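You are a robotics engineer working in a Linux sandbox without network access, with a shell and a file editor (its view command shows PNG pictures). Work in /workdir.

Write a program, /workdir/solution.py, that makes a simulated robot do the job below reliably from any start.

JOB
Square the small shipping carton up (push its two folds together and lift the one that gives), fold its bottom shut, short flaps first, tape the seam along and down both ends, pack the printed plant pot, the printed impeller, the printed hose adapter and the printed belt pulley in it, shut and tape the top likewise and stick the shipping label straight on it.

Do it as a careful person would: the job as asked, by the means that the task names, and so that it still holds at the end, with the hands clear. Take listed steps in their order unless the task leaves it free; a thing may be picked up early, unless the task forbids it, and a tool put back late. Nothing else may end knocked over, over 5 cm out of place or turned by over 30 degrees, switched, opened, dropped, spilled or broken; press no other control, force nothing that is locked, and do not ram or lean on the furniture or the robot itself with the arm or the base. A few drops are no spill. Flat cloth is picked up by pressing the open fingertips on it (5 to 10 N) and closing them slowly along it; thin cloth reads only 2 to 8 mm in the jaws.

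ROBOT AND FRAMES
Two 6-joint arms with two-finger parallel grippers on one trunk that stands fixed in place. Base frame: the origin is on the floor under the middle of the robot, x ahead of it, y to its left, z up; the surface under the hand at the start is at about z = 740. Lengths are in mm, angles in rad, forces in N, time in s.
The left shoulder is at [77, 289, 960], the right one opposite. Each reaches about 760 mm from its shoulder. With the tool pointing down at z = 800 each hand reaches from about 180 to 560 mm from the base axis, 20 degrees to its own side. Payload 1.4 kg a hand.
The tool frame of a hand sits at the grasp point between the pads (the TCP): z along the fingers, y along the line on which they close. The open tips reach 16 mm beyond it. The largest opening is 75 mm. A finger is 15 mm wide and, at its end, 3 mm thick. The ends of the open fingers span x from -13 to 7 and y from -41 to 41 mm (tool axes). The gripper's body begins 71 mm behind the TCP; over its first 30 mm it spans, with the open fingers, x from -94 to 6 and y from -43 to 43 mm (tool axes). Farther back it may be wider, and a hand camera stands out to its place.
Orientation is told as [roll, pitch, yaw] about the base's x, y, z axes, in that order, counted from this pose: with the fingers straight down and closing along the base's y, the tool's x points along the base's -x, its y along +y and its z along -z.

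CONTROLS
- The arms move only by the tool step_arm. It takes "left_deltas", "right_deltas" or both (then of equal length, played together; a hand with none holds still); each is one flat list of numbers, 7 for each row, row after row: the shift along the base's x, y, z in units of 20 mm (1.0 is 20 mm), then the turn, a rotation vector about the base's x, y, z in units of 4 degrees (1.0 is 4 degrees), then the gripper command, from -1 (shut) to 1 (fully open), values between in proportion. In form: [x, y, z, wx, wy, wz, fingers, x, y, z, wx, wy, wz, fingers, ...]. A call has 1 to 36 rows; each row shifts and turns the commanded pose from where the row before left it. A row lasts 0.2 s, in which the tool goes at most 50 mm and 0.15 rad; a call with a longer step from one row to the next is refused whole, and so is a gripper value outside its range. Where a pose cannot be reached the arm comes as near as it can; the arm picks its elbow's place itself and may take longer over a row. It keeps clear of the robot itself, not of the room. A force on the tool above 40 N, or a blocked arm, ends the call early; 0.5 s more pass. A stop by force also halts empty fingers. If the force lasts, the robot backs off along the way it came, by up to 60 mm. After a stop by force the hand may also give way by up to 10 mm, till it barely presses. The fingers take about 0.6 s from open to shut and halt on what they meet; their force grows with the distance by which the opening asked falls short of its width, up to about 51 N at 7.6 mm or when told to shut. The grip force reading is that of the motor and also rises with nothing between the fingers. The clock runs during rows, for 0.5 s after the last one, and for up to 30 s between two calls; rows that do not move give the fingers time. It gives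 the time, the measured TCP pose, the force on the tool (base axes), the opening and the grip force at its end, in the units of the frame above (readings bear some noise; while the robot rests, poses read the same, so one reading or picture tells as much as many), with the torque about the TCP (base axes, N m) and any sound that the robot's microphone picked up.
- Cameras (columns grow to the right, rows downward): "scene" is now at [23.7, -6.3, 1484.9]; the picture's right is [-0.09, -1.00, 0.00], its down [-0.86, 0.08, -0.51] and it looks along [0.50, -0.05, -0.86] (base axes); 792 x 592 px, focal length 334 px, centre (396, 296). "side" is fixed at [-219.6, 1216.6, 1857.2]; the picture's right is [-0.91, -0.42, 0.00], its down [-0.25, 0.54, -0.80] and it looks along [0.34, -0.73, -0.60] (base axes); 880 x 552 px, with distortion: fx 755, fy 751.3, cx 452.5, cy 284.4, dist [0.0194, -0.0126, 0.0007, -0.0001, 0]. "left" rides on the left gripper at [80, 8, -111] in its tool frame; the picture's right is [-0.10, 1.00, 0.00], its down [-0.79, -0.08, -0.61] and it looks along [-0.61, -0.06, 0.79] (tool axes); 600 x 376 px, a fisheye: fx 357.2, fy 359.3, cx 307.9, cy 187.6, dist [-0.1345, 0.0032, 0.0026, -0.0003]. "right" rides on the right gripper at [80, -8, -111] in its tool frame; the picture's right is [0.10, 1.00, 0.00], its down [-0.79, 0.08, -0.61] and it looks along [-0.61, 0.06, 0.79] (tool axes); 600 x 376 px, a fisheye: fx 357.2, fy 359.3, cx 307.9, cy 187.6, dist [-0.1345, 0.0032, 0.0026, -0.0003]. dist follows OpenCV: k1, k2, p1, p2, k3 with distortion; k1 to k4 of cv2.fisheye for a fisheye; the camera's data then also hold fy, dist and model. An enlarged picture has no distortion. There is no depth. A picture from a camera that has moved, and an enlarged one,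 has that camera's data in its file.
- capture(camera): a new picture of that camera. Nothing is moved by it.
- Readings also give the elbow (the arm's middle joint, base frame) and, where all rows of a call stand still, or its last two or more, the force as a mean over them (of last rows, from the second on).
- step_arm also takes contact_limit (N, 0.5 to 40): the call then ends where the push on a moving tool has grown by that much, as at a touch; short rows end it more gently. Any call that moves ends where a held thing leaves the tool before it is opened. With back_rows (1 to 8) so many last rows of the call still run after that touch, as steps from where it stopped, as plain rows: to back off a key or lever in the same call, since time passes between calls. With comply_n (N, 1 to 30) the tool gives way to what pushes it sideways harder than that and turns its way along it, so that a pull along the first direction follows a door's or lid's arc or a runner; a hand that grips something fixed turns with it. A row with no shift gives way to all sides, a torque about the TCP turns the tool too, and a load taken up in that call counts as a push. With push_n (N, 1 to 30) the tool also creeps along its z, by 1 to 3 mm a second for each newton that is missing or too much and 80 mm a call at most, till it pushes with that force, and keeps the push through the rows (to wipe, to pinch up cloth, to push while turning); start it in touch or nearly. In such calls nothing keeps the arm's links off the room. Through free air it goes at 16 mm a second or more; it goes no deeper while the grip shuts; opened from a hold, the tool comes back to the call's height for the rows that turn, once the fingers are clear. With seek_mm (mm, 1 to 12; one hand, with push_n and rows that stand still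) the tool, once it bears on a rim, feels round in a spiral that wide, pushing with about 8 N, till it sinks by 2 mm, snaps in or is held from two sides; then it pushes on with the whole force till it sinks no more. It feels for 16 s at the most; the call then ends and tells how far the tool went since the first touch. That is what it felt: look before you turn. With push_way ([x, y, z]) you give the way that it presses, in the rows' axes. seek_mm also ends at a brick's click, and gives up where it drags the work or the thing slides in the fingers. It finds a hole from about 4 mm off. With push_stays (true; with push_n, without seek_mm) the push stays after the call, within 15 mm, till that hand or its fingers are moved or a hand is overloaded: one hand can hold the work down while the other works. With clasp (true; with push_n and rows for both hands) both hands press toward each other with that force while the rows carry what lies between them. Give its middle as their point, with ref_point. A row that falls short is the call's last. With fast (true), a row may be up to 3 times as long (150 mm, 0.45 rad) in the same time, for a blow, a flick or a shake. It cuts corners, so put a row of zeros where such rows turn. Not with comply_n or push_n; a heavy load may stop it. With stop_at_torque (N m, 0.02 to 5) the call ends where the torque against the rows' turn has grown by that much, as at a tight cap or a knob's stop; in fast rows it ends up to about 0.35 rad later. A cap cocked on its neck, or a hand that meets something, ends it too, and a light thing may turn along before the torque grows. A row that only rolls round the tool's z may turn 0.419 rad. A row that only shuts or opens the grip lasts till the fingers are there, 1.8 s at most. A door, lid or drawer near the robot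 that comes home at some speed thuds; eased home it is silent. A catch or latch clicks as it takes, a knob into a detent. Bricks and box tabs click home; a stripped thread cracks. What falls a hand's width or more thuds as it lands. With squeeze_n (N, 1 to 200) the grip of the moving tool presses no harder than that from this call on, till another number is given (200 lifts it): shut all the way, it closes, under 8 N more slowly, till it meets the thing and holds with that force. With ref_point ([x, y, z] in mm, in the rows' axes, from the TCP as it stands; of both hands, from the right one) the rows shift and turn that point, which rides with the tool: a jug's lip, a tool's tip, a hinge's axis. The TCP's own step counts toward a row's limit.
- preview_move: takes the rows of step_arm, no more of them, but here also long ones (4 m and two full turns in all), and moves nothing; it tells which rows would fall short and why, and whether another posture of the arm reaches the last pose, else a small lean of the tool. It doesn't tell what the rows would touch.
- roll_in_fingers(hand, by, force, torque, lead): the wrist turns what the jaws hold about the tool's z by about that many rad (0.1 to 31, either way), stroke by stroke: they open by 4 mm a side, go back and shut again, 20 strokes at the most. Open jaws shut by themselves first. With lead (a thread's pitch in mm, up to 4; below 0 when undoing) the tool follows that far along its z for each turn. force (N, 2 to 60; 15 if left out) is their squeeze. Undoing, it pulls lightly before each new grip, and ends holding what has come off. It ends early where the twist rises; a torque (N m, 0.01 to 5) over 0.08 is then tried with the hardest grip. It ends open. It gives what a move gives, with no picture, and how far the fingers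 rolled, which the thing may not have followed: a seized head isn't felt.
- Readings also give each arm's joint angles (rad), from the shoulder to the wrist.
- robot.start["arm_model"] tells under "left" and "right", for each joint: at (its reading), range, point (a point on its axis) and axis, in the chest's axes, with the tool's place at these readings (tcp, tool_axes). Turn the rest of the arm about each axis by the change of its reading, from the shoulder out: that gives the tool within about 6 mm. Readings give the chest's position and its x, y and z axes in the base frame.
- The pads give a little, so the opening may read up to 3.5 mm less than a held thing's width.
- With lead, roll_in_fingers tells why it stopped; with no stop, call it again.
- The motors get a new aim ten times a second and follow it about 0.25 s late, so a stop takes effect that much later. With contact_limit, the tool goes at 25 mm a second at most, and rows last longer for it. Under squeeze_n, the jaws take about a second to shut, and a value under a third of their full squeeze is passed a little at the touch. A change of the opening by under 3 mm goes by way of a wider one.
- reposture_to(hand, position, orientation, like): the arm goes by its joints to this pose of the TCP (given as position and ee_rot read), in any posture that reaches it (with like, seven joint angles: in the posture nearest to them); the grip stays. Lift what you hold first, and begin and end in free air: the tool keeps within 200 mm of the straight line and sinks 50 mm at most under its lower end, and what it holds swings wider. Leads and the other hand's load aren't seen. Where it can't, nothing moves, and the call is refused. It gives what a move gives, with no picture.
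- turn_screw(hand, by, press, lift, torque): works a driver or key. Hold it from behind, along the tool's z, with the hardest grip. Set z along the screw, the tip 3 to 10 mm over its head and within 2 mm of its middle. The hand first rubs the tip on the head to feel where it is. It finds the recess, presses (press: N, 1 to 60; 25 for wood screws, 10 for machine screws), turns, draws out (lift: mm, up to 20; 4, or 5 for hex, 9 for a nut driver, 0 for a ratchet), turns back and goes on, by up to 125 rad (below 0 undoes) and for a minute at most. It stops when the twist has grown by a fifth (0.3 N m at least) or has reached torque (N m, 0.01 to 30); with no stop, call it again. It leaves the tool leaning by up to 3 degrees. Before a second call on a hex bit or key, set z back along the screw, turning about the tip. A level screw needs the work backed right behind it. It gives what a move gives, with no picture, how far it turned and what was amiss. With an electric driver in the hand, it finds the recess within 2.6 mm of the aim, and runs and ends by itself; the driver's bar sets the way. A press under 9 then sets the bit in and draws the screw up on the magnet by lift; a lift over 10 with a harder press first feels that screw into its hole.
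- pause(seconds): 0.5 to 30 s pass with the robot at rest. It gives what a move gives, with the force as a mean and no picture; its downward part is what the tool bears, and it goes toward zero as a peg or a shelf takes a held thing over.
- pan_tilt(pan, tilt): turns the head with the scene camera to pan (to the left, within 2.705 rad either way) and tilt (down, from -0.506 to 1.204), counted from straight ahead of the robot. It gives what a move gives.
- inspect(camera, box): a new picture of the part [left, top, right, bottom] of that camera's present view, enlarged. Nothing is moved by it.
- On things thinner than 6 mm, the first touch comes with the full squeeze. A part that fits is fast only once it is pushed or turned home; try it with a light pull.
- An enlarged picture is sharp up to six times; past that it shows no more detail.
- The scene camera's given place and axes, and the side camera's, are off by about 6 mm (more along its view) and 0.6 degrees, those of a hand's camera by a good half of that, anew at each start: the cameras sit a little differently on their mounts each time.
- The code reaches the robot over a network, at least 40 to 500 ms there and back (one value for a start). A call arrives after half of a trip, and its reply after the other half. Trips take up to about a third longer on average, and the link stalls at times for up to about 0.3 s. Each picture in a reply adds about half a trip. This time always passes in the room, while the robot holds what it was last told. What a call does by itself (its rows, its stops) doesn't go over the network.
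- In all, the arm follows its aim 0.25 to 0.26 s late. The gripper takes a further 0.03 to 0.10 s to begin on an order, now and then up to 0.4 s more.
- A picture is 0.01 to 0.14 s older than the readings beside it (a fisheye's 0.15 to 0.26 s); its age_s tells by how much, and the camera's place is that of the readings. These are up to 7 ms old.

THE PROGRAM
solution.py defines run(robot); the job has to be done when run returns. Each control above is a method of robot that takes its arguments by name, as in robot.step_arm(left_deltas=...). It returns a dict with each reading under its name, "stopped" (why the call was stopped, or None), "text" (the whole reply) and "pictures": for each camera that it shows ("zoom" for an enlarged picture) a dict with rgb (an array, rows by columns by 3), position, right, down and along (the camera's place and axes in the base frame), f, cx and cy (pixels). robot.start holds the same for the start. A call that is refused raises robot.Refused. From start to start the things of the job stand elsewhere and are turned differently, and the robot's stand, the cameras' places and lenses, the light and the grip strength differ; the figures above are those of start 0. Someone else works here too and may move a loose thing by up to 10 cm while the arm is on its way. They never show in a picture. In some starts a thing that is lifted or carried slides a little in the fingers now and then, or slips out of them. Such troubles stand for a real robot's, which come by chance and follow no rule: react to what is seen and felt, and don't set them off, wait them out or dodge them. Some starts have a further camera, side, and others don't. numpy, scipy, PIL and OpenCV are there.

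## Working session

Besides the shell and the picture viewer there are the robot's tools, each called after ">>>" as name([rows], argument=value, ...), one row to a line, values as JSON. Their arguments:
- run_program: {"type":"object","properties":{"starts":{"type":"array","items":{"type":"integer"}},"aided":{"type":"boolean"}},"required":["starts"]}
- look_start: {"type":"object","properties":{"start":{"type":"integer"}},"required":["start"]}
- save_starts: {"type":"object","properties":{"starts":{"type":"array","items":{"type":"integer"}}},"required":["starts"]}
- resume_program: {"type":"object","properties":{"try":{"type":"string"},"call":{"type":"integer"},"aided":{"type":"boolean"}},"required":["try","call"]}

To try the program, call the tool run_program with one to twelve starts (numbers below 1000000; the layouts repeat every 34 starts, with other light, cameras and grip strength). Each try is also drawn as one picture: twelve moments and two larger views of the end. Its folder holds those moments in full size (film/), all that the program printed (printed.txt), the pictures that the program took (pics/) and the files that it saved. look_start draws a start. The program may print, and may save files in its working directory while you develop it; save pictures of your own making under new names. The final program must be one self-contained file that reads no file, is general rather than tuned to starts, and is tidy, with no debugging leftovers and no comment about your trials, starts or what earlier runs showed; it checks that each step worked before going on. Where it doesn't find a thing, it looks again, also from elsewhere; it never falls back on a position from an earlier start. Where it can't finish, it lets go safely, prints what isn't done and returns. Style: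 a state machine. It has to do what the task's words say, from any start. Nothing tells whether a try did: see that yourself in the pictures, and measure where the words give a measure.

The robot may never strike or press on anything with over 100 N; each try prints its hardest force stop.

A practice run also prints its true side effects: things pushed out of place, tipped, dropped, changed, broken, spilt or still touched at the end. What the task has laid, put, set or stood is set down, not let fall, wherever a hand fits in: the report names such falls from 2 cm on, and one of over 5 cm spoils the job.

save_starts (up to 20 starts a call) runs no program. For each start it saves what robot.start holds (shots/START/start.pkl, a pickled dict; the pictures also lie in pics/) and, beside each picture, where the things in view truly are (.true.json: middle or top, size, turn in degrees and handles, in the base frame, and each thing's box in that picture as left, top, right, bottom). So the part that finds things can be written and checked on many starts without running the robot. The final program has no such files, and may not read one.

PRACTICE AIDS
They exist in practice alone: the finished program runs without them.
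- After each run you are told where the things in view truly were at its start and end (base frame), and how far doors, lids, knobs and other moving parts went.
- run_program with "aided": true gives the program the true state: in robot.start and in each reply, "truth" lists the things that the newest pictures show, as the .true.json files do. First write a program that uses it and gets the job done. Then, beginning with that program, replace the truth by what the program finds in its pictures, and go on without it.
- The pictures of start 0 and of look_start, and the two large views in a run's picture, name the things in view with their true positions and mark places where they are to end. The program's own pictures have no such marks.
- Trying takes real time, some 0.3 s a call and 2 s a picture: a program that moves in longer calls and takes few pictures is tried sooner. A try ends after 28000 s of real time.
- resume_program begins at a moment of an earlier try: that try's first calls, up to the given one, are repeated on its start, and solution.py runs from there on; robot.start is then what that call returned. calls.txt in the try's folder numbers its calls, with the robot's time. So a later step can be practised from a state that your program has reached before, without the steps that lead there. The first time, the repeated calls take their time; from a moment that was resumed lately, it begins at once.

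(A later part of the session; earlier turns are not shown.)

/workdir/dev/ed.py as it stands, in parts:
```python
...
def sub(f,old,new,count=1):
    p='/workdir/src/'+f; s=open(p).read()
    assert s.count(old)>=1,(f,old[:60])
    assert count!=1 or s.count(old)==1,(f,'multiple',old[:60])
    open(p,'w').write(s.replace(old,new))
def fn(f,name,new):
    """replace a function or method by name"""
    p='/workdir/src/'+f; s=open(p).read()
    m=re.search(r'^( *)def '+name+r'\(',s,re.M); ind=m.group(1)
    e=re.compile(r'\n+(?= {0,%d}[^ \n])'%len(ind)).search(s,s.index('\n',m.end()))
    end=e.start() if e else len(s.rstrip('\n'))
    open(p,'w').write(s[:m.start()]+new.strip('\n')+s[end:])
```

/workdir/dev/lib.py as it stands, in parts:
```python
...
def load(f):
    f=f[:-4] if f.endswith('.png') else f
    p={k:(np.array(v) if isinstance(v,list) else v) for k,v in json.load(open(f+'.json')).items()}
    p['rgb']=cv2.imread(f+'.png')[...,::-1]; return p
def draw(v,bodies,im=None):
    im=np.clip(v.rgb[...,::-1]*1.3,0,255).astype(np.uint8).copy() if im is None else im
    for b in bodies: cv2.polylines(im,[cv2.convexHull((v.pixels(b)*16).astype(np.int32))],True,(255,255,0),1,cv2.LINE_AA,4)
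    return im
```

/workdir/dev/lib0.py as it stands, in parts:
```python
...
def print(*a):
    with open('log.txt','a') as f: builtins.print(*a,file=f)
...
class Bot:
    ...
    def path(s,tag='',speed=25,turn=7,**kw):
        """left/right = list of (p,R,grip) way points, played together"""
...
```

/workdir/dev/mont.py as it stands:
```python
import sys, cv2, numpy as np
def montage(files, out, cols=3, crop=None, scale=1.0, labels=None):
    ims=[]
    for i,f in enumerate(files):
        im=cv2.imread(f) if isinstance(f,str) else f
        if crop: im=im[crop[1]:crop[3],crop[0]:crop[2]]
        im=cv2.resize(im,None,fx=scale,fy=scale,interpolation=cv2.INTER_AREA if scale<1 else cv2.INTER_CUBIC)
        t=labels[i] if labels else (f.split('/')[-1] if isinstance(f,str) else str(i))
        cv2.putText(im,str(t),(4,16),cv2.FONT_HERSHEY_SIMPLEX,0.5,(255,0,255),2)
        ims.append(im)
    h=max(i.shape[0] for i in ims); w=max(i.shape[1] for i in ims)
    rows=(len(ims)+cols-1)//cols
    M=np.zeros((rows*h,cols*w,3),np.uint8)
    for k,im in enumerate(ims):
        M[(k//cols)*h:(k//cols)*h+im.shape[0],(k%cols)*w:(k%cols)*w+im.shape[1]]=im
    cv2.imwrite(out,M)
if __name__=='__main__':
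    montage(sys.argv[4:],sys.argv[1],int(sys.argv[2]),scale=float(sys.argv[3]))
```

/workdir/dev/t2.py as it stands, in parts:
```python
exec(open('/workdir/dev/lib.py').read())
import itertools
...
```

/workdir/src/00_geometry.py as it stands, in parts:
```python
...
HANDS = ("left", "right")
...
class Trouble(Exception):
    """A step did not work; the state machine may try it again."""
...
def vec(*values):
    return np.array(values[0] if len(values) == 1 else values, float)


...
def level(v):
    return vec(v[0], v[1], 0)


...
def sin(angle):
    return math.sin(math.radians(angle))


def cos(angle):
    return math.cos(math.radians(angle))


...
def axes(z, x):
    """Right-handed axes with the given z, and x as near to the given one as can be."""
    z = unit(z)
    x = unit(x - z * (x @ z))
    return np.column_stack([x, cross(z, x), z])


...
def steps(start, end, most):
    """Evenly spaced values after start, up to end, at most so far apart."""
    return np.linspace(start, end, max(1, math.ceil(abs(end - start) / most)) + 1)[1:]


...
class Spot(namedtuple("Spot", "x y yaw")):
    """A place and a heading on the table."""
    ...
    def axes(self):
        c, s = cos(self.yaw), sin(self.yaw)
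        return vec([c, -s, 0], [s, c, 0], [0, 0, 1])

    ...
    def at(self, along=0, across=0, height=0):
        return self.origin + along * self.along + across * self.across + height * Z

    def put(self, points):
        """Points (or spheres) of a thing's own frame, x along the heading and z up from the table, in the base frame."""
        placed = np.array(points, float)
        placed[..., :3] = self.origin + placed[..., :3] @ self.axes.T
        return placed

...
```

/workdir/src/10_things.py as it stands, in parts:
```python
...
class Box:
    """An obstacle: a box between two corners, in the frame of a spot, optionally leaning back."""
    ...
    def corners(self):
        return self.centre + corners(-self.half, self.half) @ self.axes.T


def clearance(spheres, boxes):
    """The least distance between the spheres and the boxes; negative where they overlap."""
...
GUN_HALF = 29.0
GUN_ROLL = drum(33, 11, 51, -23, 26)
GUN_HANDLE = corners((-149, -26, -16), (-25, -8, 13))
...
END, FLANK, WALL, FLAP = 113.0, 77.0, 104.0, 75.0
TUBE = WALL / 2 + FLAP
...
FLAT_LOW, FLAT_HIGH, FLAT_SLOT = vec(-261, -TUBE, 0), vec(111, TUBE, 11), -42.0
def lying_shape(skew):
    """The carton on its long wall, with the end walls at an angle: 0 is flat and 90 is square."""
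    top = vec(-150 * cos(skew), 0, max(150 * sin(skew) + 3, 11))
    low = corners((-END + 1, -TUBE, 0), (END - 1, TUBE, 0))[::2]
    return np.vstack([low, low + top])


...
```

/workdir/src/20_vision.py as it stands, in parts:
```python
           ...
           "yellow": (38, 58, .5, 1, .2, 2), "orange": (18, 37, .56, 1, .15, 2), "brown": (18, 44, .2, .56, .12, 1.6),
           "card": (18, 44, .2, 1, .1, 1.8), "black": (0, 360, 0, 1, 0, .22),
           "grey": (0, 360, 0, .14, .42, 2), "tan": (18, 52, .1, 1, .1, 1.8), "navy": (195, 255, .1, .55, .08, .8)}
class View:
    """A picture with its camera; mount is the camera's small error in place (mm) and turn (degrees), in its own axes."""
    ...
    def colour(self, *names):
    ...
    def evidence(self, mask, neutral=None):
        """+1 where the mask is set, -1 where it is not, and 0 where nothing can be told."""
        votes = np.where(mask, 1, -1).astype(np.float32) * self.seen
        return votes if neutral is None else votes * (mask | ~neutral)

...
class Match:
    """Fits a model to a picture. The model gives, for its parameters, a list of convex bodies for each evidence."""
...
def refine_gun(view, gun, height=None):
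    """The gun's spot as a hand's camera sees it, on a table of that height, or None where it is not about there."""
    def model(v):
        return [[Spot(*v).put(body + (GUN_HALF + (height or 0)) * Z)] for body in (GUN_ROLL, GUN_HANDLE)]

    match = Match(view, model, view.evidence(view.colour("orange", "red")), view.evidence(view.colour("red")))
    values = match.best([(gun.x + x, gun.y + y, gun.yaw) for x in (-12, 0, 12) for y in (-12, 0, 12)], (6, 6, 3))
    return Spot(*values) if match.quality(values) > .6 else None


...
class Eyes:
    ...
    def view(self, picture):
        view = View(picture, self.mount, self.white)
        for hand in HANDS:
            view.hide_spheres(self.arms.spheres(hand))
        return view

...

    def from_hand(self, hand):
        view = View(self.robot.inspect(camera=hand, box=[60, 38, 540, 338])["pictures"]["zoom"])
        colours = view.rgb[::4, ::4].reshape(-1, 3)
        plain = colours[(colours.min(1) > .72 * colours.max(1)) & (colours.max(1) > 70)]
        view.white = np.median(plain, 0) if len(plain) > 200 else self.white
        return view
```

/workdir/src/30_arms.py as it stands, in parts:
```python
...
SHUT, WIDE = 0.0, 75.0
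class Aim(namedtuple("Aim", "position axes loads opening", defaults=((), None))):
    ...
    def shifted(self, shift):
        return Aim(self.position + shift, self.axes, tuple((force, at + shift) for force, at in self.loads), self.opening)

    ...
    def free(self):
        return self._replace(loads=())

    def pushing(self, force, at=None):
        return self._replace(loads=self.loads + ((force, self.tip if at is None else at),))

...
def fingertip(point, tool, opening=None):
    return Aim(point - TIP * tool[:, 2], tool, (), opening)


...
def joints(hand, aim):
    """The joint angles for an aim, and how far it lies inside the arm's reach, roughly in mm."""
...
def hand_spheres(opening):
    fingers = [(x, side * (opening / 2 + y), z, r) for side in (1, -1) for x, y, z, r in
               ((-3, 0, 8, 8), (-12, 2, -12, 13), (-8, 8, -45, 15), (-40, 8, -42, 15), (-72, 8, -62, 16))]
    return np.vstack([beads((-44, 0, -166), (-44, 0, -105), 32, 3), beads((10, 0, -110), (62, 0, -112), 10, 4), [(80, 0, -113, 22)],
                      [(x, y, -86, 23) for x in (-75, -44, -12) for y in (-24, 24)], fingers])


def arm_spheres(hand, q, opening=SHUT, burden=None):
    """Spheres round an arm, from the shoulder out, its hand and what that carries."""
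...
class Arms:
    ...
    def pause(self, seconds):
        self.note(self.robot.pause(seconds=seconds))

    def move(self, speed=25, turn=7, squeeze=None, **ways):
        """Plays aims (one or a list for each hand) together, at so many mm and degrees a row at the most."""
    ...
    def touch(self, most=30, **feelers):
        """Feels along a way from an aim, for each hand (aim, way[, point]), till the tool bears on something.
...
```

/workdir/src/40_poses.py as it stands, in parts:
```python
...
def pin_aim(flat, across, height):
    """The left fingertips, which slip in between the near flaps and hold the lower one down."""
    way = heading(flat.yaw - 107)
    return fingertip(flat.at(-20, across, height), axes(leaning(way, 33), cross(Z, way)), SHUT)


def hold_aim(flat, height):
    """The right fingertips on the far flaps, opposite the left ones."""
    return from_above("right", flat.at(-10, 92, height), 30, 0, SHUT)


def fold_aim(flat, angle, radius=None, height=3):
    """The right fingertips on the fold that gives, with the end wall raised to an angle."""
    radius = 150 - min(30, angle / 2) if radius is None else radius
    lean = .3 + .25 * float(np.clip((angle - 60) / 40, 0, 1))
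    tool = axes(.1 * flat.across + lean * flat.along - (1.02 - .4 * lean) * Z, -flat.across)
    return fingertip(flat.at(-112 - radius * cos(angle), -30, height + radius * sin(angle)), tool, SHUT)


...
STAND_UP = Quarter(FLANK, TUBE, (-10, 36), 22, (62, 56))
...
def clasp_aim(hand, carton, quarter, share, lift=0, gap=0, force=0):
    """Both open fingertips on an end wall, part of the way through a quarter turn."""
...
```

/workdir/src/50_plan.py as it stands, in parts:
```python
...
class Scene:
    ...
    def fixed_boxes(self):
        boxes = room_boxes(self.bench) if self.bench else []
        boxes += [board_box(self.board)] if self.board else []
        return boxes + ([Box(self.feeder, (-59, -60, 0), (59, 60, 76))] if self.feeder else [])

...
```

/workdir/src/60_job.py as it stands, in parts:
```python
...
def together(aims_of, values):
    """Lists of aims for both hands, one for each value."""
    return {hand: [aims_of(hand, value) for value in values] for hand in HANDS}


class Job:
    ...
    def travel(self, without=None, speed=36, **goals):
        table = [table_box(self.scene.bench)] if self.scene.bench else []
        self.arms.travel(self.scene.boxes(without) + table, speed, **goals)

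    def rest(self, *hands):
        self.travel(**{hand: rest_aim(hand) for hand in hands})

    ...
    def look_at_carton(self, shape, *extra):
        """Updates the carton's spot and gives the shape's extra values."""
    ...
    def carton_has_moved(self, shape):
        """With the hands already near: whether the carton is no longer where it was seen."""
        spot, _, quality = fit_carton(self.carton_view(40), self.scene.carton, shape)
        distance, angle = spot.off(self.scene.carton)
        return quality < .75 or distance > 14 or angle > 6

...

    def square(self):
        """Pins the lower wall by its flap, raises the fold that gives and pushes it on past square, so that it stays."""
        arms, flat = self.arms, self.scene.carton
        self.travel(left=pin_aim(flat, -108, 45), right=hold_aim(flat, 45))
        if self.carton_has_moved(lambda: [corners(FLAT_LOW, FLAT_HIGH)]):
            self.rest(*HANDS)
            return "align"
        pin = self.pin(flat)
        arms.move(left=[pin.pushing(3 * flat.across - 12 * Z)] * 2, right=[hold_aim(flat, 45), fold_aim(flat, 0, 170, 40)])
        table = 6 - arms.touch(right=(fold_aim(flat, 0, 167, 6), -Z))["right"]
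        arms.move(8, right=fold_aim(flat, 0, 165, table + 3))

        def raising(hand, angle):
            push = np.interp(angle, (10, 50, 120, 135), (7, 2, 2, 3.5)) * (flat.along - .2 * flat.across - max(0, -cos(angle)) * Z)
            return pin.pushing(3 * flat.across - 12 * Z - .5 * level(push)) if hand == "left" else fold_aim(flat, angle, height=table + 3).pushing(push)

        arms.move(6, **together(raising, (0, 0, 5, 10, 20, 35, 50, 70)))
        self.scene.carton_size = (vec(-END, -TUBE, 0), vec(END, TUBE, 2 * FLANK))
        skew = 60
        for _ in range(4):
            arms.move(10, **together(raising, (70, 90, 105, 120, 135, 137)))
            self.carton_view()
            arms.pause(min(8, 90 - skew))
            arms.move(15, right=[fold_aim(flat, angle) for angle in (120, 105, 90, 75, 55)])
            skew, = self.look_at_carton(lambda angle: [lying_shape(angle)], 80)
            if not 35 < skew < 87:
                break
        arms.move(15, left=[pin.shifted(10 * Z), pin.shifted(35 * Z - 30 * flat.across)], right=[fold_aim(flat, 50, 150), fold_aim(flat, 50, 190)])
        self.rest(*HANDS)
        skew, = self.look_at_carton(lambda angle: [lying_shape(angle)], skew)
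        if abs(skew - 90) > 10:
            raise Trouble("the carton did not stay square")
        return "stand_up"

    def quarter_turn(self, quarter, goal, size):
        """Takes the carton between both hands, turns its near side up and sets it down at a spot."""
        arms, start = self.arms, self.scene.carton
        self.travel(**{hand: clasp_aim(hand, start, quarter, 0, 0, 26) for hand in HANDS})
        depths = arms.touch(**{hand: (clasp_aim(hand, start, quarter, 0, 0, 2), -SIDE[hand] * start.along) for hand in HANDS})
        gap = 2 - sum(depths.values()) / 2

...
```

```bash
cd /workdir; cat dev/ed.py; cat > /tmp/e.py <<'EOF'
import sys; sys.path.insert(0,'/workdir/dev')
from ed import *
fn('40_poses','fold_aim','''def fold_aim(flat, angle, radius=150, height=3):
    """The right fingertips on the fold that gives, with the end wall raised to an angle."""
    lean = .3 + .25 * float(np.clip((angle - 60) / 40, 0, 1))
    tool = axes(.1 * flat.across + lean * flat.along - (1.02 - .4 * lean) * Z, -flat.across)
    return fingertip(flat.at(-112 - radius * cos(angle), -30, height + radius * sin(angle)), tool, SHUT)
''')
fn('60_job','square','''    def square(self):
        """Pins the lower wall by its flap, raises the fold that gives and pushes it on past square, so that it stays."""
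        arms, flat = self.arms, self.scene.carton
        self.travel(left=pin_aim(flat, -108, 45), right=hold_aim(flat, 45))
        if self.carton_has_moved(lambda: [corners(FLAT_LOW, FLAT_HIGH)]):
            self.rest(*HANDS)
            return "align"
        pin = self.pin(flat).pushing(3 * flat.across - 15 * Z)
        arms.move(left=[pin] * 2, right=[hold_aim(flat, 45), fold_aim(flat, 0, 170, 40)])
        height = 9 - arms.touch(right=(fold_aim(flat, 0, 167, 6), -Z))["right"]
        arms.move(8, right=fold_aim(flat, 0, 165, height))
        depth = arms.touch(right=(fold_aim(flat, 0, 156, height), flat.along))["right"]
        felt = Spot(*flat.at(depth - 4)[:2], flat.yaw)

        def raising(hand, angle, radius):
            way = np.interp(angle, (15, 50), (1, sin(angle))) * (flat.along - .38 * flat.across) + min(0, cos(angle)) * Z
            push = np.interp(angle, (10, 45, 120, 135), (7, 2.5, 2.5, 3.5)) * way
            return pin.pushing(-.8 * level(push)) if hand == "left" else fold_aim(felt, angle, radius, height).pushing(push)

        def overbend(angles, radius, seconds):
            arms.move(7, **together(lambda hand, angle: raising(hand, angle, radius(angle)), angles))
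            arms.pause(seconds)
            arms.move(12, left=[pin] * 5, right=[fold_aim(felt, angle, radius(angle) + 5, height) for angle in (125, 110, 95, 80)]
                      + [fold_aim(felt, 62, radius(0) + 25, height)])
            return self.look_at_carton(lambda angle: [lying_shape(angle)], 80)[0]

        self.scene.carton_size = (vec(-END, -TUBE, 0), vec(END, TUBE, 2 * FLANK))
        skew = overbend((0, 0, 5, 10, 20, 35, 50, 70, 90, 105, 120, 135, 137), lambda angle: 152 - angle / 18, 8)
        for _ in range(3):
            if 35 < skew < 86:
                arms.move(15, right=[fold_aim(felt, skew - 20, 175, height), fold_aim(felt, skew - 15, 125, height)])
                skew = overbend((*steps(skew - 8, 135, 15), 138), lambda angle: 125, min(10, 92 - skew))
        arms.move(15, left=[pin.free().shifted(10 * Z), pin.free().shifted(35 * Z - 30 * flat.across)], right=[fold_aim(felt, 55, 190)] * 2)
        self.rest(*HANDS)
        if skew < 35:
            return "align"
        skew, = self.look_at_carton(lambda angle: [lying_shape(angle)], skew)
        if abs(skew - 90) > 10:
            raise Trouble("the carton did not stay square")
        return "stand_up"
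''')
sub('50_plan','(59, 60, 76))]','(83, 60, 76))]')
sub('30_arms','(-8, 8, -45, 15), (-40, 8, -42, 15), (-72, 8, -62, 16)','(-8, 8, -45, 15), (-40, 11, -42, 15), (-72, 12, -58, 17)')
EOF
python3 /tmp/e.py; ./mk tape
```

```text
import re,sys
def sub(f,old,new,count=1):
    p='/workdir/src/'+f; s=open(p).read()
    assert s.count(old)>=1,(f,old[:60])
    assert count!=1 or s.count(old)==1,(f,'multiple',old[:60])
    open(p,'w').write(s.replace(old,new))
def fn(f,name,new):
    """replace a function or method by name"""
    p='/workdir/src/'+f; s=open(p).read()
    m=re.search(r'^( *)def '+name+r'\(',s,re.M); ind=m.group(1)
    e=re.compile(r'\n+(?= {0,%d}[^ \n])'%len(ind)).search(s,s.index('\n',m.end()))
    end=e.start() if e else len(s.rstrip('\n'))
    open(p,'w').write(s[:m.start()]+new.strip('\n')+s[end:])
00:46:58Traceback (most recent call last):
  File "/tmp/e.py", line 3, in <module>
    fn('40_poses','fold_aim','''def fold_aim(flat, angle, radius=150, height=3):
    ~~^^^^^^^^^^^^^^^^^^^^^^^^^^^^^^^^^^^^^^^^^^^^^^^^^^^^^^^^^^^^^^^^^^^^^^^^^^
        """The right fingertips on the fold that gives, with the end wall raised to an angle."""
        ^^^^^^^^^^^^^^^^^^^^^^^^^^^^^^^^^^^^^^^^^^^^^^^^^^^^^^^^^^^^^^^^^^^^^^^^^^^^^^^^^^^^^^^^
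    ...<2 lines>...
        return fingertip(flat.at(-112 - radius * cos(angle), -30, height + radius * sin(angle)), tool, SHUT)
        ^^^^^^^^^^^^^^^^^^^^^^^^^^^^^^^^^^^^^^^^^^^^^^^^^^^^^^^^^^^^^^^^^^^^^^^^^^^^^^^^^^^^^^^^^^^^^^^^^^^^
    ''')
    ^^^^
  File "/workdir/dev/ed.py", line 9, in fn
    p='/workdir/src/'+f; s=open(p).read()
                           ~~~~^^^
FileNotFoundError: [Errno 2] No such file or directory: '/workdir/src/40_poses'
```

```bash
cd /workdir; sed -i "s#p='/workdir/src/'+f;#p='/workdir/src/'+f.replace('.py','')+'.py';#" dev/ed.py; python3 /tmp/e.py; ./mk tape
```

```text
00:47:05
```

>>> resume_program(try="runs/043_start0", call=52, aided=true)

```text
start 0: the program ran to its end; ended at 230 s after 71 calls; force stops 0; side effects: none; picture: runs/049_start0/film.png
truly, at the start (base frame, mm): small shipping carton middle [407.0, -21.0, 742.0], turned -72.0 degrees; printed plant pot middle [387.0, 366.0, 764.0], turned 66.0 degrees; small shipping carton inside top [364.0, -34.0, 818.0], turned -72.0 degrees; printed impeller middle [389.0, 205.0, 753.0], turned 149.0 degrees; printed hose adapter middle [301.0, -304.0, 759.0], turned -127.0 degrees; printed belt pulley middle [286.0, -426.0, 751.0], turned -105.0 degrees; shipping label middle [524.0, 278.0, 815.0], turned -57.0 degrees; small shipping carton back bottom flap middle [368.0, -191.0, 751.0], turned to 0.0 degrees (shut 90.0, open 0.0); small shipping carton front bottom flap middle [322.0, -48.0, 742.0], turned to 0.0 degrees (shut 90.0, open 0.0); small shipping carton left bottom flap middle [315.0, -13.0, 748.0], turned to 0.0 degrees (shut 90.0, open 0.0); small shipping carton back wall middle [453.0, -163.0, 751.0], turned to 178.0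 degrees (shut 90.0, open 0.0); small shipping carton left wall middle [396.0, 13.0, 748.0], turned to 2.0 degrees (shut 90.0, open 0.0); small shipping carton left top flap middle [477.0, 39.0, 748.0], turned to 0.0 degrees (shut 90.0, open 0.0); small shipping carton back top flap middle [537.0, -136.0, 751.0], turned to 0.0 degrees (shut 90.0, open 0.0); small shipping carton front top flap middle [491.0, 7.0, 742.0], turned to 0.0 degrees (shut 90.0, open 0.0); label feeder middle [546.0, 292.0, 777.0], turned -57.0 degrees
truly, at the end (base frame, mm): small shipping carton middle [320.0, 6.0, 866.0], turned -96.0 degrees; printed plant pot middle [387.0, 366.0, 764.0], turned 66.0 degrees; small shipping carton inside top [396.0, -3.0, 911.0], turned -96.0 degrees; printed impeller middle [397.0, 237.0, 753.0], turned 123.0 degrees; printed hose adapter middle [292.0, -328.0, 759.0], turned -133.0 degrees; printed belt pulley middle [286.0, -426.0, 751.0], turned -105.0 degrees; shipping label middle [524.0, 278.0, 815.0], turned -57.0 degrees; small shipping carton left bottom flap middle [406.0, 74.0, 906.0], turned to 100.2 degrees (shut 90.0, open 0.0); small shipping carton front bottom flap middle [319.0, 6.0, 955.0], turned to -1.5 degrees (shut 90.0, open 0.0); small shipping carton left wall middle [408.0, 112.0, 866.0], turned to 92.2 degrees (shut 90.0, open 0.0); small shipping carton right bottom flap middle [387.0, -73.0, 913.0], turned to 90.5 degrees (shut 90.0, open 0.0); small shipping carton back bottom flap middle [474.0, -5.0, 955.0], turned to -1.5 degrees (shut 90.0, open 0.0)
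truly, parts that move: small shipping carton back bottom flap turns from 90 (shut) to 0 (open) degrees: 0 at the start, -1.5 to 0 on the way, -1.5 at the end; small shipping carton front bottom flap turns from 90 (shut) to 0 (open) degrees: 0 at the start, -1.5 to 0.4 on the way, -1.5 at the end; small shipping carton left bottom flap turns from 90 (shut) to 0 (open) degrees: 0 at the start, 0 to 171.3 on the way, 100.2 at the end; small shipping carton back wall turns from 90 (shut) to 0 (open) degrees: 178 at the start, 45 to 178 on the way, 87.8 at the end; small shipping carton left wall turns from 90 (shut) to 0 (open) degrees: 2 at the start, 2 to 135 on the way, 92.2 at the end; small shipping carton left top flap turns from 90 (shut) to 0 (open) degrees: 0 at the start, 0 to 0.4 on the way, 0.4 at the end; small shipping carton back top flap turns from 90 (shut) to 0 (open) degrees: 0 at the start, 0 to 1.5 on the way, 1.5 at the end; small shipping carton front top flap turns from 90 (shut) to 0 (open) degrees: 0 at the start, 0 to 0.1 on the way, 0.1 at the end
```

```bash
cd /workdir; ./lg 049 "" "== square" | head -90
```

```text
=== /workdir/runs/049_start0
== square call 52
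#53 79s square:228 tra |l 330,-24,786 e0,0,1 F1,0,1 w0.0 |r 529,-14,789 e0,-4,4 F-5,-4,2 w0.0
   > fit_carton #54 430,1,93 [] q0.97 | C 435,-1,742 y-89.0 t0 in 390,-1,818 bb=0 bt=0 bw=178 fb=0 ft=0 lb=0 lt=0 lw=2
#55 81s pin:212 tou |l 330,-27,756 e1,-2,8 F0,0,4 w0.0 |r 532,-10,752 e3,0,4 F0,-1,2 w0.0
#56 82s pin:212 tou |l 332,-27,755 e3,-3,10 F-1,2,6 w0.0 |r 531,-10,747 e2,0,5 F-2,-1,2 w0.0
#57 83s pin:212 tou |l 333,-28,755 e4,-3,10 F-1,2,5 w0.0 |r 533,-10,747 e4,0,10 F-2,-1,3 w0.0
#58 87s pin:215 pin |l 289,-26,753 e0,-1,2 F-1,2,1 w0.0 |r 529,-12,744 e0,-2,-3 F1,0,14 w0.0
#59 89s pin:217 pin |l 308,-24,747 e-12,1,0 F-7,3,3 w0.0
#60 92s pin:219 pin |l 306,-24,745 e-2,1,-2 F-3,4,10 w0.0
#61 96s square:233 squ |l 304,-24,744 e-4,1,-3 F-2,1,13 w0.0 |r 413,-287,779 e-1,-2,-1 F-6,1,1 w0.0
#62 98s square:234 tou |r 415,-284,739 e1,-3,3 F5,-1,0 w0.0
#63 99s square:234 tou |r 415,-284,739 e1,-3,10 F-3,-1,5 w0.0
#64 100s square:235 squ |r 412,-282,739 e-1,-3,-2 F1,0,-2 w0.0
#65 102s square:236 tou |r 412,-263,740 e-1,-2,-1 F2,-1,0 w0.0
#66 103s square:236 tou |r 411,-262,739 e-1,-9,-3 F2,-4,0 w0.0
#68 117s overbend:245 ove |l 305,-25,744 e-3,0,-3 F-3,1,14 w0.0 |r 403,-9,847 e-4,-5,7 F-2,-7,5 w0.0
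#70 130s overbend:247 ove |l 305,-24,744 e-3,1,-3 F-3,-2,12 w0.0 |r 410,-191,896 e-1,2,-2 F-4,0,-2 w0.0
   > fit_carton #71 441,1,91 [90.9] q0.99 | C 440,-1,742 y-89.0 t0 in 395,-2,818 bb=0 bw=88 fb=0 ft=0 lb=0 lw=91 rb=0 rt=0 rw=91
#72 133s square:257 squ |l 279,-26,781 e1,0,-1 F1,0,-1 w0.0 |r 411,-217,898 e-1,2,-1 F0,1,0 w0.0
#73 138s square:258 tra |l 396,300,1221 e2,0,1 F2,-2,4 w0.0 |r 394,-299,1219 e0,1,-1 F1,0,1 w0.0
   > fit_carton #74 440,0,91 [91.2] q0.99 | C 440,-1,742 y-89.0 t0 in 395,-1,819 bb=0 bw=88 lb=0 lw=91
== stand_up call 74
#75 144s quarter_tu:269 tra |l 435,143,880 e7,4,27 F-8,2,15 w59.5 |r 436,-140,857 e3,-1,4 F1,0,0 w59.8
#76 145s quarter_tu:270 tou |l 436,115,856 e7,10,3 F-2,6,2 w60.2 |r 438,-115,857 e6,-10,4 F0,-6,3 w59.8
#77 151s quarter_tu:276 qua |l 437,116,895 e1,1,0 F-8,3,0 w60.2 |r 434,-113,898 e-2,2,3 F-7,-4,0 w59.8
#78 153s quarter_tu:277 qua |l 439,116,877 e3,1,3 F1,6,1 w60.2 |r 437,-112,888 e1,3,14 F4,-7,1 w59.8
#79 155s quarter_tu:279 qua |l 438,140,878 e2,-1,1 F-8,-4,2 w60.2 |r 437,-140,879 e1,1,2 F-3,2,0 w59.8
#80 161s quarter_tu:280 tra |l 392,300,1219 e-2,0,-1 F1,0,3 w60.2 |r 397,-299,1218 e3,1,-2 F1,-1,0 w59.8
== fold_short_flaps call 80
   > fit_carton #81 393,0,85 [11.2 -0.3] q0.96 | C 317,5,866 y-97.0 t90 in 393,-5,911 bb=0 fb=0 lb=0 lw=94 rb=0 rw=94
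#82 165s fold_short:300 tra |l 405,150,964 e0,1,1 F-1,0,0 w0.0 |r 384,-150,966 e2,-1,3 F-1,-1,1 w0.0
#83 171s fold_short:301 fol |l 400,93,868 e-1,4,1 F-4,0,0 w0.0 |r 386,-97,868 e0,-7,2 F-5,-1,0 w0.0
#85 177s fold_short:303 fol |l 399,69,941 e0,1,-2 F4,-2,2 w0.0 |r 387,-68,944 e-1,1,1 F0,1,0 w0.0
#86 179s fold_short:304 fol |l 404,111,984 e2,-1,-4 F-7,1,-4 w0.0 |r 384,-111,986 e-1,1,-2 F-4,-1,-2 w0.0
#87 183s fold_short:305 tra |l 394,296,1219 e0,-4,-1 F-1,-2,-3 w0.0 |r 394,-300,1219 e0,0,-1 F1,0,1 w0.0
== fetch_gun call 87
   > find_gun #88 550,-375,-16 | None
   > find_gun #89 552,-375,-16 | None
#90 187s reach_roun:121 tra |r 470,-366,820 e0,3,5 F-12,2,-1 w60.0
   > refine_gun #91 544,-374,-19 from 552,-375,-16 | 551,-374,769 y-16.0 t0
#92 189s reach_roun:132 rea |r 467,-369,768 e1,1,4 F-2,2,2 w60.0
#93 190s reach_roun:133 tou |r 467,-369,747 e1,1,3 F-1,0,2 w60.0
#94 191s reach_roun:133 tou |r 467,-369,741 e1,1,4 F0,-1,2 w60.0
#95 192s reach_roun:133 tou |r 467,-369,741 e1,1,10 F1,1,4 w60.0
#96 193s reach_roun:134 rea |r 463,-367,748 e-4,3,-7 F4,0,-2 w60.0
   > refine_gun #97 None from 548,-376,-16 | 551,-374,769 y-16.0 t0
#98 195s reach_roun:137 rea |r 465,-369,811 e-1,1,-3 F0,1,-1 w60.0
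#99 198s take_gun:322 tra |r 394,-303,1219 e0,-3,0 F0,-1,-2 w60.0
   > find_gun #100 550,-374,-17 | None
   > find_gun #101 551,-375,-16 | None
#102 202s reach_roun:121 tra |r 469,-366,818 e-1,3,3 F-12,2,-1 w60.0
   > refine_gun #103 544,-373,-19 from 551,-375,-16 | 551,-374,769 y-16.0 t0
#104 204s reach_roun:132 rea |r 466,-370,766 e0,0,2 F0,1,1 w60.0
#105 206s reach_roun:133 tou |r 467,-369,747 e1,0,3 F-2,0,2 w60.0
#106 207s reach_roun:133 tou |r 466,-368,741 e0,1,4 F-2,0,2 w60.0
#107 208s reach_roun:133 tou |r 466,-368,740 e0,2,10 F-7,1,5 w60.0
#108 208s reach_roun:134 rea |r 463,-368,752 e-3,2,-3 F4,-1,-2 w60.0
   > refine_gun #109 None from 548,-376,-16 | 551,-374,769 y-16.0 t0
#110 210s reach_roun:137 rea |r 464,-369,811 e-2,0,-3 F0,1,-2 w60.0
#111 214s take_gun:322 tra |r 396,-301,1221 e2,-1,1 F-1,0,-3 w60.0
   > find_gun #112 550,-374,-16 | None
   > find_gun #113 552,-375,-16 | None
#114 218s reach_roun:121 tra |r 472,-367,818 e1,2,3 F6,-1,-1 w60.0
   > refine_gun #115 545,-374,-19 from 552,-375,-16 | 551,-374,769 y-16.0 t0
#116 220s reach_roun:132 rea |r 467,-368,769 e1,1,5 F0,0,2 w60.0
#117 221s reach_roun:133 tou |r 466,-369,747 e0,0,3 F-5,1,2 w60.0
#118 222s reach_roun:133 tou |r 466,-368,741 e0,1,4 F0,1,1 w60.0
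#119 223s reach_roun:133 tou |r 466,-369,741 e0,0,10 F-1,0,4 w60.0
#120 224s reach_roun:134 rea |r 460,-367,749 e-6,2,-6 F2,0,-2 w60.0
   > refine_gun #121 None from 547,-376,-16 | 551,-374,769 y-16.0 t0
#122 226s reach_roun:137 rea |r 464,-368,809 e-1,1,-5 F-1,0,-2 w60.0
#123 229s take_gun:322 tra |r 395,-303,1220 e1,-3,1 F1,2,-2 w60.0
== EXC Traceback (most recent call last):
<run_path>.Trouble: the tape gun was not under the hand
```

```bash
cd /workdir; ls runs/049_start0/pics | head -40; cat dev/lib.py; python3 dev/mont.py view/a.png 2 0.6 runs/049_start0/pics/*_zoom.png 2>&1 | tail -1
```

```text
066_scene.json
066_scene.png
068_zoom.json
068_zoom.png
092_zoom.json
092_zoom.png
096_zoom.json
096_zoom.png
106_zoom.json
106_zoom.png
115_scene.json
115_scene.png
116_zoom.json
116_zoom.png
118_zoom.json
118_zoom.png
125_zoom.json
125_zoom.png
128_scene.json
128_scene.png
129_zoom.json
129_zoom.png
131_zoom.json
131_zoom.png
137_zoom.json
137_zoom.png
141_scene.json
141_scene.png
142_zoom.json
142_zoom.png
144_zoom.json
144_zoom.png
150_zoom.json
150_zoom.png
import sys,glob,json,time,os,pickle
exec(compile(''.join(open(f).read() for f in sorted(glob.glob('/workdir/src/*.py'))),'src','exec'))
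np.set_printoptions(precision=1,suppress=True,linewidth=170,legacy='1.25') if np.__version__>='2' else np.set_printoptions(precision=1,suppress=True,linewidth=170)
def load(f):
    f=f[:-4] if f.endswith('.png') else f
    p={k:(np.array(v) if isinstance(v,list) else v) for k,v in json.load(open(f+'.json')).items()}
    p['rgb']=cv2.imread(f+'.png')[...,::-1]; return p
def draw(v,bodies,im=None):
    im=np.clip(v.rgb[...,::-1]*1.3,0,255).astype(np.uint8).copy() if im is None else im
    for b in bodies: cv2.polylines(im,[cv2.convexHull((v.pixels(b)*16).astype(np.int32))],True,(255,255,0),1,cv2.LINE_AA,4)
    return im
```

```bash
cd /workdir; cat > /tmp/t.py <<'EOF'
exec(open('/workdir/dev/lib.py').read())
ims=[]
for n in ('118','125'):
    v=View(load('runs/049_start0/pics/%s_zoom'%n))
    colours = v.rgb[::4, ::4].reshape(-1, 3); plain = colours[(colours.min(1) > .72 * colours.max(1)) & (colours.max(1) > 70)]
    v.white=np.median(plain,0); print(v.white,len(plain))
    g=Spot(551,-374,-16)
    im=draw(v,[g.put(b+GUN_HALF*Z) for b in (GUN_ROLL,GUN_HANDLE)])
    m=np.dstack([v.colour('black'),v.colour('orange'),v.colour('red')]).astype(np.uint8)*255
    ims.append(np.hstack([im,m]))
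cv2.imwrite('view/a.png',cv2.resize(np.vstack(ims),None,fx=.7,fy=.7))
EOF
python3 /tmp/t.py
```

```text
[129. 132. 120.] 16388
[125. 128. 115.] 16088
```

View /workdir/view/a.png

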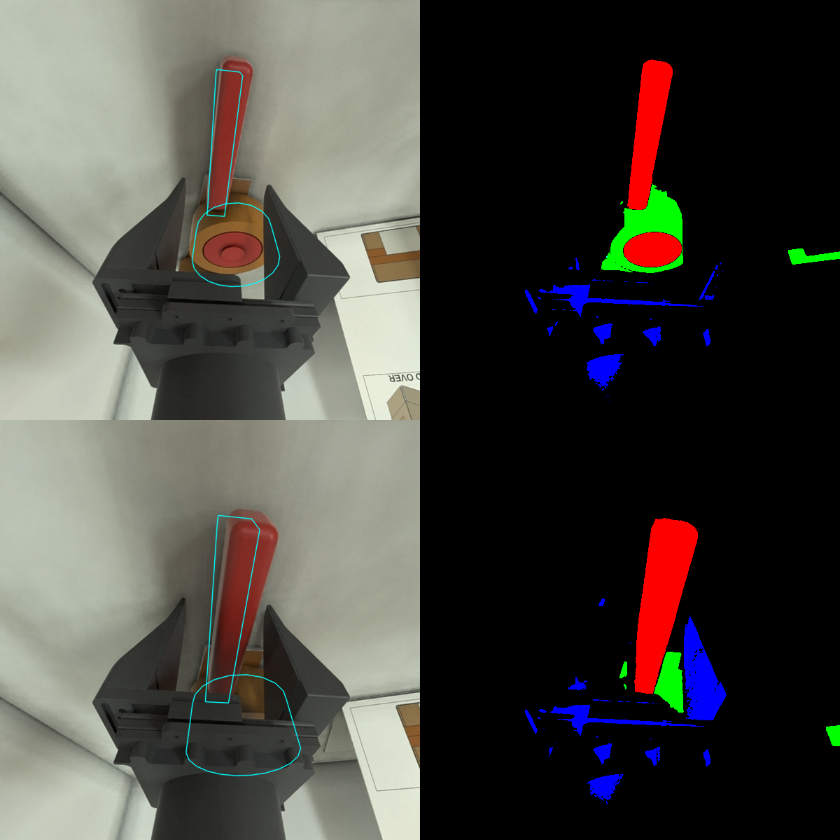

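```bash
cd /workdir; cat > /tmp/e.py <<'EOF'
import sys; sys.path.insert(0,'/workdir/dev')
from ed import *
sub('20_vision','"black": (0, 360, 0, 1, 0, .22),','"black": (0, 360, 0, 1, 0, .22), "slate": (0, 360, 0, .3, 0, .55),')
sub('20_vision','''    match = Match(view, model, view.evidence(view.colour("orange", "red")), view.evidence(view.colour("red")))''','''    hand = view.colour("black", "slate")
    match = Match(view, model, view.evidence(view.colour("card", "red"), hand), view.evidence(view.colour("red"), hand))''')
sub('20_vision','''    def from_hand(self, hand):
''','''    def from_hand(self, hand):
        self.arms.pause(.5)
''')
EOF
python3 /tmp/e.py; cat > /tmp/t.py <<'EOF'
exec(open('/workdir/dev/lib.py').read())
ims=[]
for n in ('118','125'):
    v=View(load('runs/049_start0/pics/%s_zoom'%n))
    colours = v.rgb[::4, ::4].reshape(-1, 3); plain = colours[(colours.min(1) > .72 * colours.max(1)) & (colours.max(1) > 70)]
    v.white=np.median(plain,0)
    g=refine_gun(v,Spot(551,-374,-16)); print(g)
    im=draw(v,[g.put(b+GUN_HALF*Z) for b in (GUN_ROLL,GUN_HANDLE)])
    ims.append(im)
cv2.imwrite('view/a.png',cv2.resize(np.hstack(ims),None,fx=.7,fy=.7))
sc=pickle.load(open('runs/043_start0/scene.pkl','rb')); print(sc)
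fb=Box(Spot(*sc['feeder']),(-59,-60,0),(83,60,76))
for y in (0,-20,-40):
  a=clasp_aim('left',Spot(440,y,91),STAND_UP,0,0,26)
  s=arm_spheres('left',joints('left',a)[0],60)
  d=[clearance(x[None],[fb]) for x in s]; i=np.argmin(d); print(d[i],s[i],(s[i,:3]-a.position)@a.axes)
EOF
python3 /tmp/t.py; ls runs/049_start0/film; cat runs/049_start0/calls.txt | sed -n '74,77p' | cut -c1-200
```

```text
Spot(x=542.7974828941443, y=-374.18767478209963, yaw=-19.480113765979056)
Spot(x=551.9566298059951, y=-373.60018703795504, yaw=-18.967761339463458)
{'bench': (247.41022447877248, 392.1126385958579, -0.011633182703590705), 'board': (625.8958227201011, -40.42233117823223, 5.130664867095545), 'feeder': (544.4270337973837, 291.961872617789, -147.0681878450608), 'gun': (551.6952277159362, -374.7528587500659, -16.37077604265574), 'carton': (409.40506920042776, -20.698914747539, 107.97824629047354), 'parts': {'impeller': (387.52823949747676, 205.81498000820335, 0), 'belt pulley': (286.85222295815845, -425.61783440315696, 0), 'hose adapter': (299.87557873594926, -301.2045071159956, 0), 'plant pot': (385.3347788668132, 365.4977355994745, 0)}}
3.4830227838873995 [433.4 264.2 823.9  23. ] [-75.  24. -86.]
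14.00513159672932 [433.4 244.2 823.9  23. ] [-75.  24. -86.]
24.684851552108412 [433.4 224.2 823.9  23. ] [-75.  24. -86.]
00_74s.png
01_81s.png
02_92s.png
03_111s.png
04_126s.png
05_144s.png
06_152s.png
07_172s.png
08_183s.png
09_199s.png
10_214s.png
11_230s.png
74 138.7 s inspect
75 144.0 s step_arm
76 145.8 s step_arm
77 151.9 s step_arm
```

View /workdir/view/a.png

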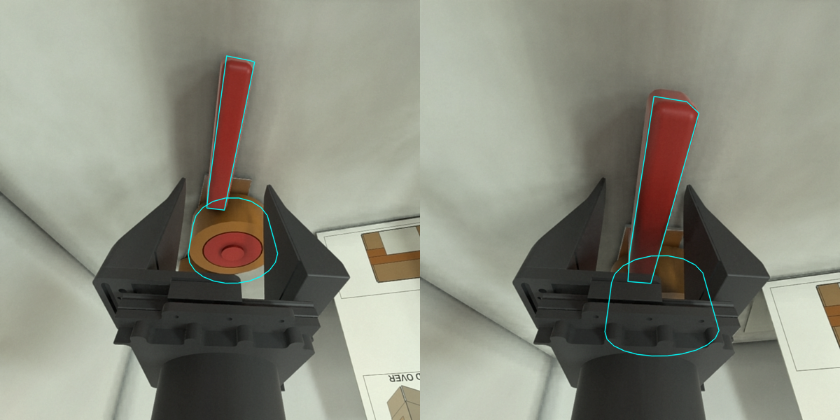

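```bash
cd /workdir; python3 -c "
import cv2
im=cv2.imread('runs/049_start0/film/05_144s.png'); print(im.shape); cv2.imwrite('view/a.png',im)"
```

```text
(400, 640, 3)
```

View /workdir/view/a.png

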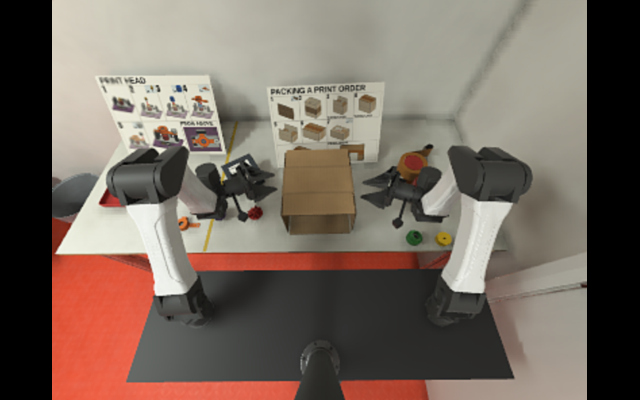

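```bash
cd /workdir; ./mk turn_back
```

```text
00:52:00
```

>>> resume_program(try="runs/049_start0", call=87, aided=true)

```text
start 0: the program ran to its end; ended at 220 s after 23 calls; force stops 0; side effects: none; picture: runs/050_start0/film.png
truly, at the start (base frame, mm): small shipping carton middle [407.0, -21.0, 742.0], turned -72.0 degrees; printed plant pot middle [387.0, 366.0, 764.0], turned 66.0 degrees; small shipping carton inside top [364.0, -34.0, 818.0], turned -72.0 degrees; printed impeller middle [389.0, 205.0, 753.0], turned 149.0 degrees; printed hose adapter middle [301.0, -304.0, 759.0], turned -127.0 degrees; printed belt pulley middle [286.0, -426.0, 751.0], turned -105.0 degrees; shipping label middle [524.0, 278.0, 815.0], turned -57.0 degrees; small shipping carton back bottom flap middle [368.0, -191.0, 751.0], turned to 0.0 degrees (shut 90.0, open 0.0); small shipping carton front bottom flap middle [322.0, -48.0, 742.0], turned to 0.0 degrees (shut 90.0, open 0.0); small shipping carton left bottom flap middle [315.0, -13.0, 748.0], turned to 0.0 degrees (shut 90.0, open 0.0); small shipping carton back wall middle [453.0, -163.0, 751.0], turned to 178.0 degrees (shut 90.0, open 0.0); small shipping carton left wall middle [396.0, 13.0, 748.0], turned to 2.0 degrees (shut 90.0, open 0.0); small shipping carton left top flap middle [477.0, 39.0, 748.0], turned to 0.0 degrees (shut 90.0, open 0.0); small shipping carton back top flap middle [537.0, -136.0, 751.0], turned to 0.0 degrees (shut 90.0, open 0.0); small shipping carton front top flap middle [491.0, 7.0, 742.0], turned to 0.0 degrees (shut 90.0, open 0.0); label feeder middle [546.0, 292.0, 777.0], turned -57.0 degrees
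truly, at the end (base frame, mm): small shipping carton middle [320.0, 6.0, 866.0], turned -96.0 degrees; printed plant pot middle [387.0, 366.0, 764.0], turned 66.0 degrees; small shipping carton inside top [396.0, -3.0, 911.0], turned -96.0 degrees; printed impeller middle [397.0, 237.0, 753.0], turned 123.0 degrees; printed hose adapter middle [292.0, -328.0, 759.0], turned -133.0 degrees; printed belt pulley middle [286.0, -426.0, 751.0], turned -105.0 degrees; shipping label middle [524.0, 278.0, 815.0], turned -57.0 degrees; small shipping carton left bottom flap middle [406.0, 74.0, 906.0], turned to 100.2 degrees (shut 90.0, open 0.0); small shipping carton front bottom flap middle [319.0, 6.0, 955.0], turned to -1.5 degrees (shut 90.0, open 0.0); small shipping carton left wall middle [408.0, 112.0, 866.0], turned to 92.2 degrees (shut 90.0, open 0.0); small shipping carton right bottom flap middle [387.0, -73.0, 913.0], turned to 90.5 degrees (shut 90.0, open 0.0); small shipping carton back bottom flap middle [474.0, -5.0, 955.0], turned to -1.5 degrees (shut 90.0, open 0.0); small shipping carton right wall middle [384.0, -111.0, 866.0], turned to 92.2 degrees (shut 90.0, open 0.0)
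truly, parts that move: small shipping carton back bottom flap turns from 90 (shut) to 0 (open) degrees: 0 at the start, -1.5 to 0 on the way, -1.5 at the end; small shipping carton front bottom flap turns from 90 (shut) to 0 (open) degrees: 0 at the start, -1.5 to 0.4 on the way, -1.5 at the end; small shipping carton left bottom flap turns from 90 (shut) to 0 (open) degrees: 0 at the start, 0 to 171.3 on the way, 100.2 at the end; small shipping carton back wall turns from 90 (shut) to 0 (open) degrees: 178 at the start, 45 to 178 on the way, 87.8 at the end; small shipping carton left wall turns from 90 (shut) to 0 (open) degrees: 2 at the start, 2 to 135 on the way, 92.2 at the end; small shipping carton left top flap turns from 90 (shut) to 0 (open) degrees: 0 at the start, 0 to 0.4 on the way, 0.4 at the end; small shipping carton back top flap turns from 90 (shut) to 0 (open) degrees: 0 at the start, 0 to 1.7 on the way, 1.5 at the end; small shipping carton front top flap turns from 90 (shut) to 0 (open) degrees: 0 at the start, 0 to 0.2 on the way, 0.1 at the end
```

```bash
cd /workdir; ./lg 050
```

```text
=== /workdir/runs/050_start0
resumed /workdir/runs/049_start0/snap_087_fetch_gun.pkl 0.6 fetch_gun
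== fetch_gun call 87
   > find_gun #88 550,-375,-16 | None
   > find_gun #89 552,-375,-16 | None
#90 187s reach_roun:121 tra |r 470,-366,820 e-1,2,5 F-5,1,0 w60.0
   > refine_gun #92 543,-374,-19 from 552,-375,-16 | 551,-374,769 y-16.0 t0
#93 190s reach_roun:132 rea |r 467,-370,769 e1,0,5 F1,0,2 w60.0
#94 191s reach_roun:133 tou |r 467,-370,747 e1,0,3 F-1,0,2 w60.0
#95 192s reach_roun:133 tou |r 468,-370,741 e2,0,4 F-4,1,2 w60.0
#96 193s reach_roun:133 tou |r 468,-369,741 e2,0,10 F-2,1,4 w60.0
#97 194s reach_roun:134 rea |r 463,-367,748 e-3,3,-7 F-5,1,-1 w60.0
   > refine_gun #99 552,-372,-19 from 547,-376,-16 | 551,-374,769 y-16.0 t0
#100 197s reach_roun:140 rea |r 470,-364,753 e-1,-1,0 F5,-1,-1 w60.0
#101 198s take_gun:325 fin |r 470,-364,753 e-1,-1,0 F0,0,0 w22.0
#102 201s take_gun:328 tak |r 471,-365,828 e0,-2,0 F-6,1,-6 w21.8
#103 207s lay_gun:332 tra |r 409,-420,824 e-1,3,5 F-4,2,-3 w21.8
#104 209s lay_gun:333 lay |r 408,-426,771 e-1,-3,7 F0,1,0 w21.8
#105 210s lay_gun:334 lay |r 408,-431,760 e-2,-8,11 F0,1,3 w21.8
#106 212s lay_gun:336 lay |r 406,-429,751 e-4,-6,3 F1,1,2 w21.8
#107 213s lay_gun:337 fin |r 410,-425,751 e1,-2,3 F0,0,2 w55.8
#108 214s lay_gun:338 lay |r 408,-425,826 e-1,-2,-3 F0,0,-1 w55.8
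#109 219s fetch_gun:312 tra |r 395,-303,1219 e1,-3,-1 F0,-2,-4 w55.8
== fold_long_flaps call 109
   > fit_carton #110 395,0,84 [ 0.7 -2.5] q0.98 | C 320,6,866 y-96.0 t90 in 396,-3,911 bb=-1 fb=-1 lb=100 lw=92 rb=90 rw=92
== EXC ~~^^^
<run_path>.Trouble: the left hand cannot reach [ 488.  138. 1002.]
```

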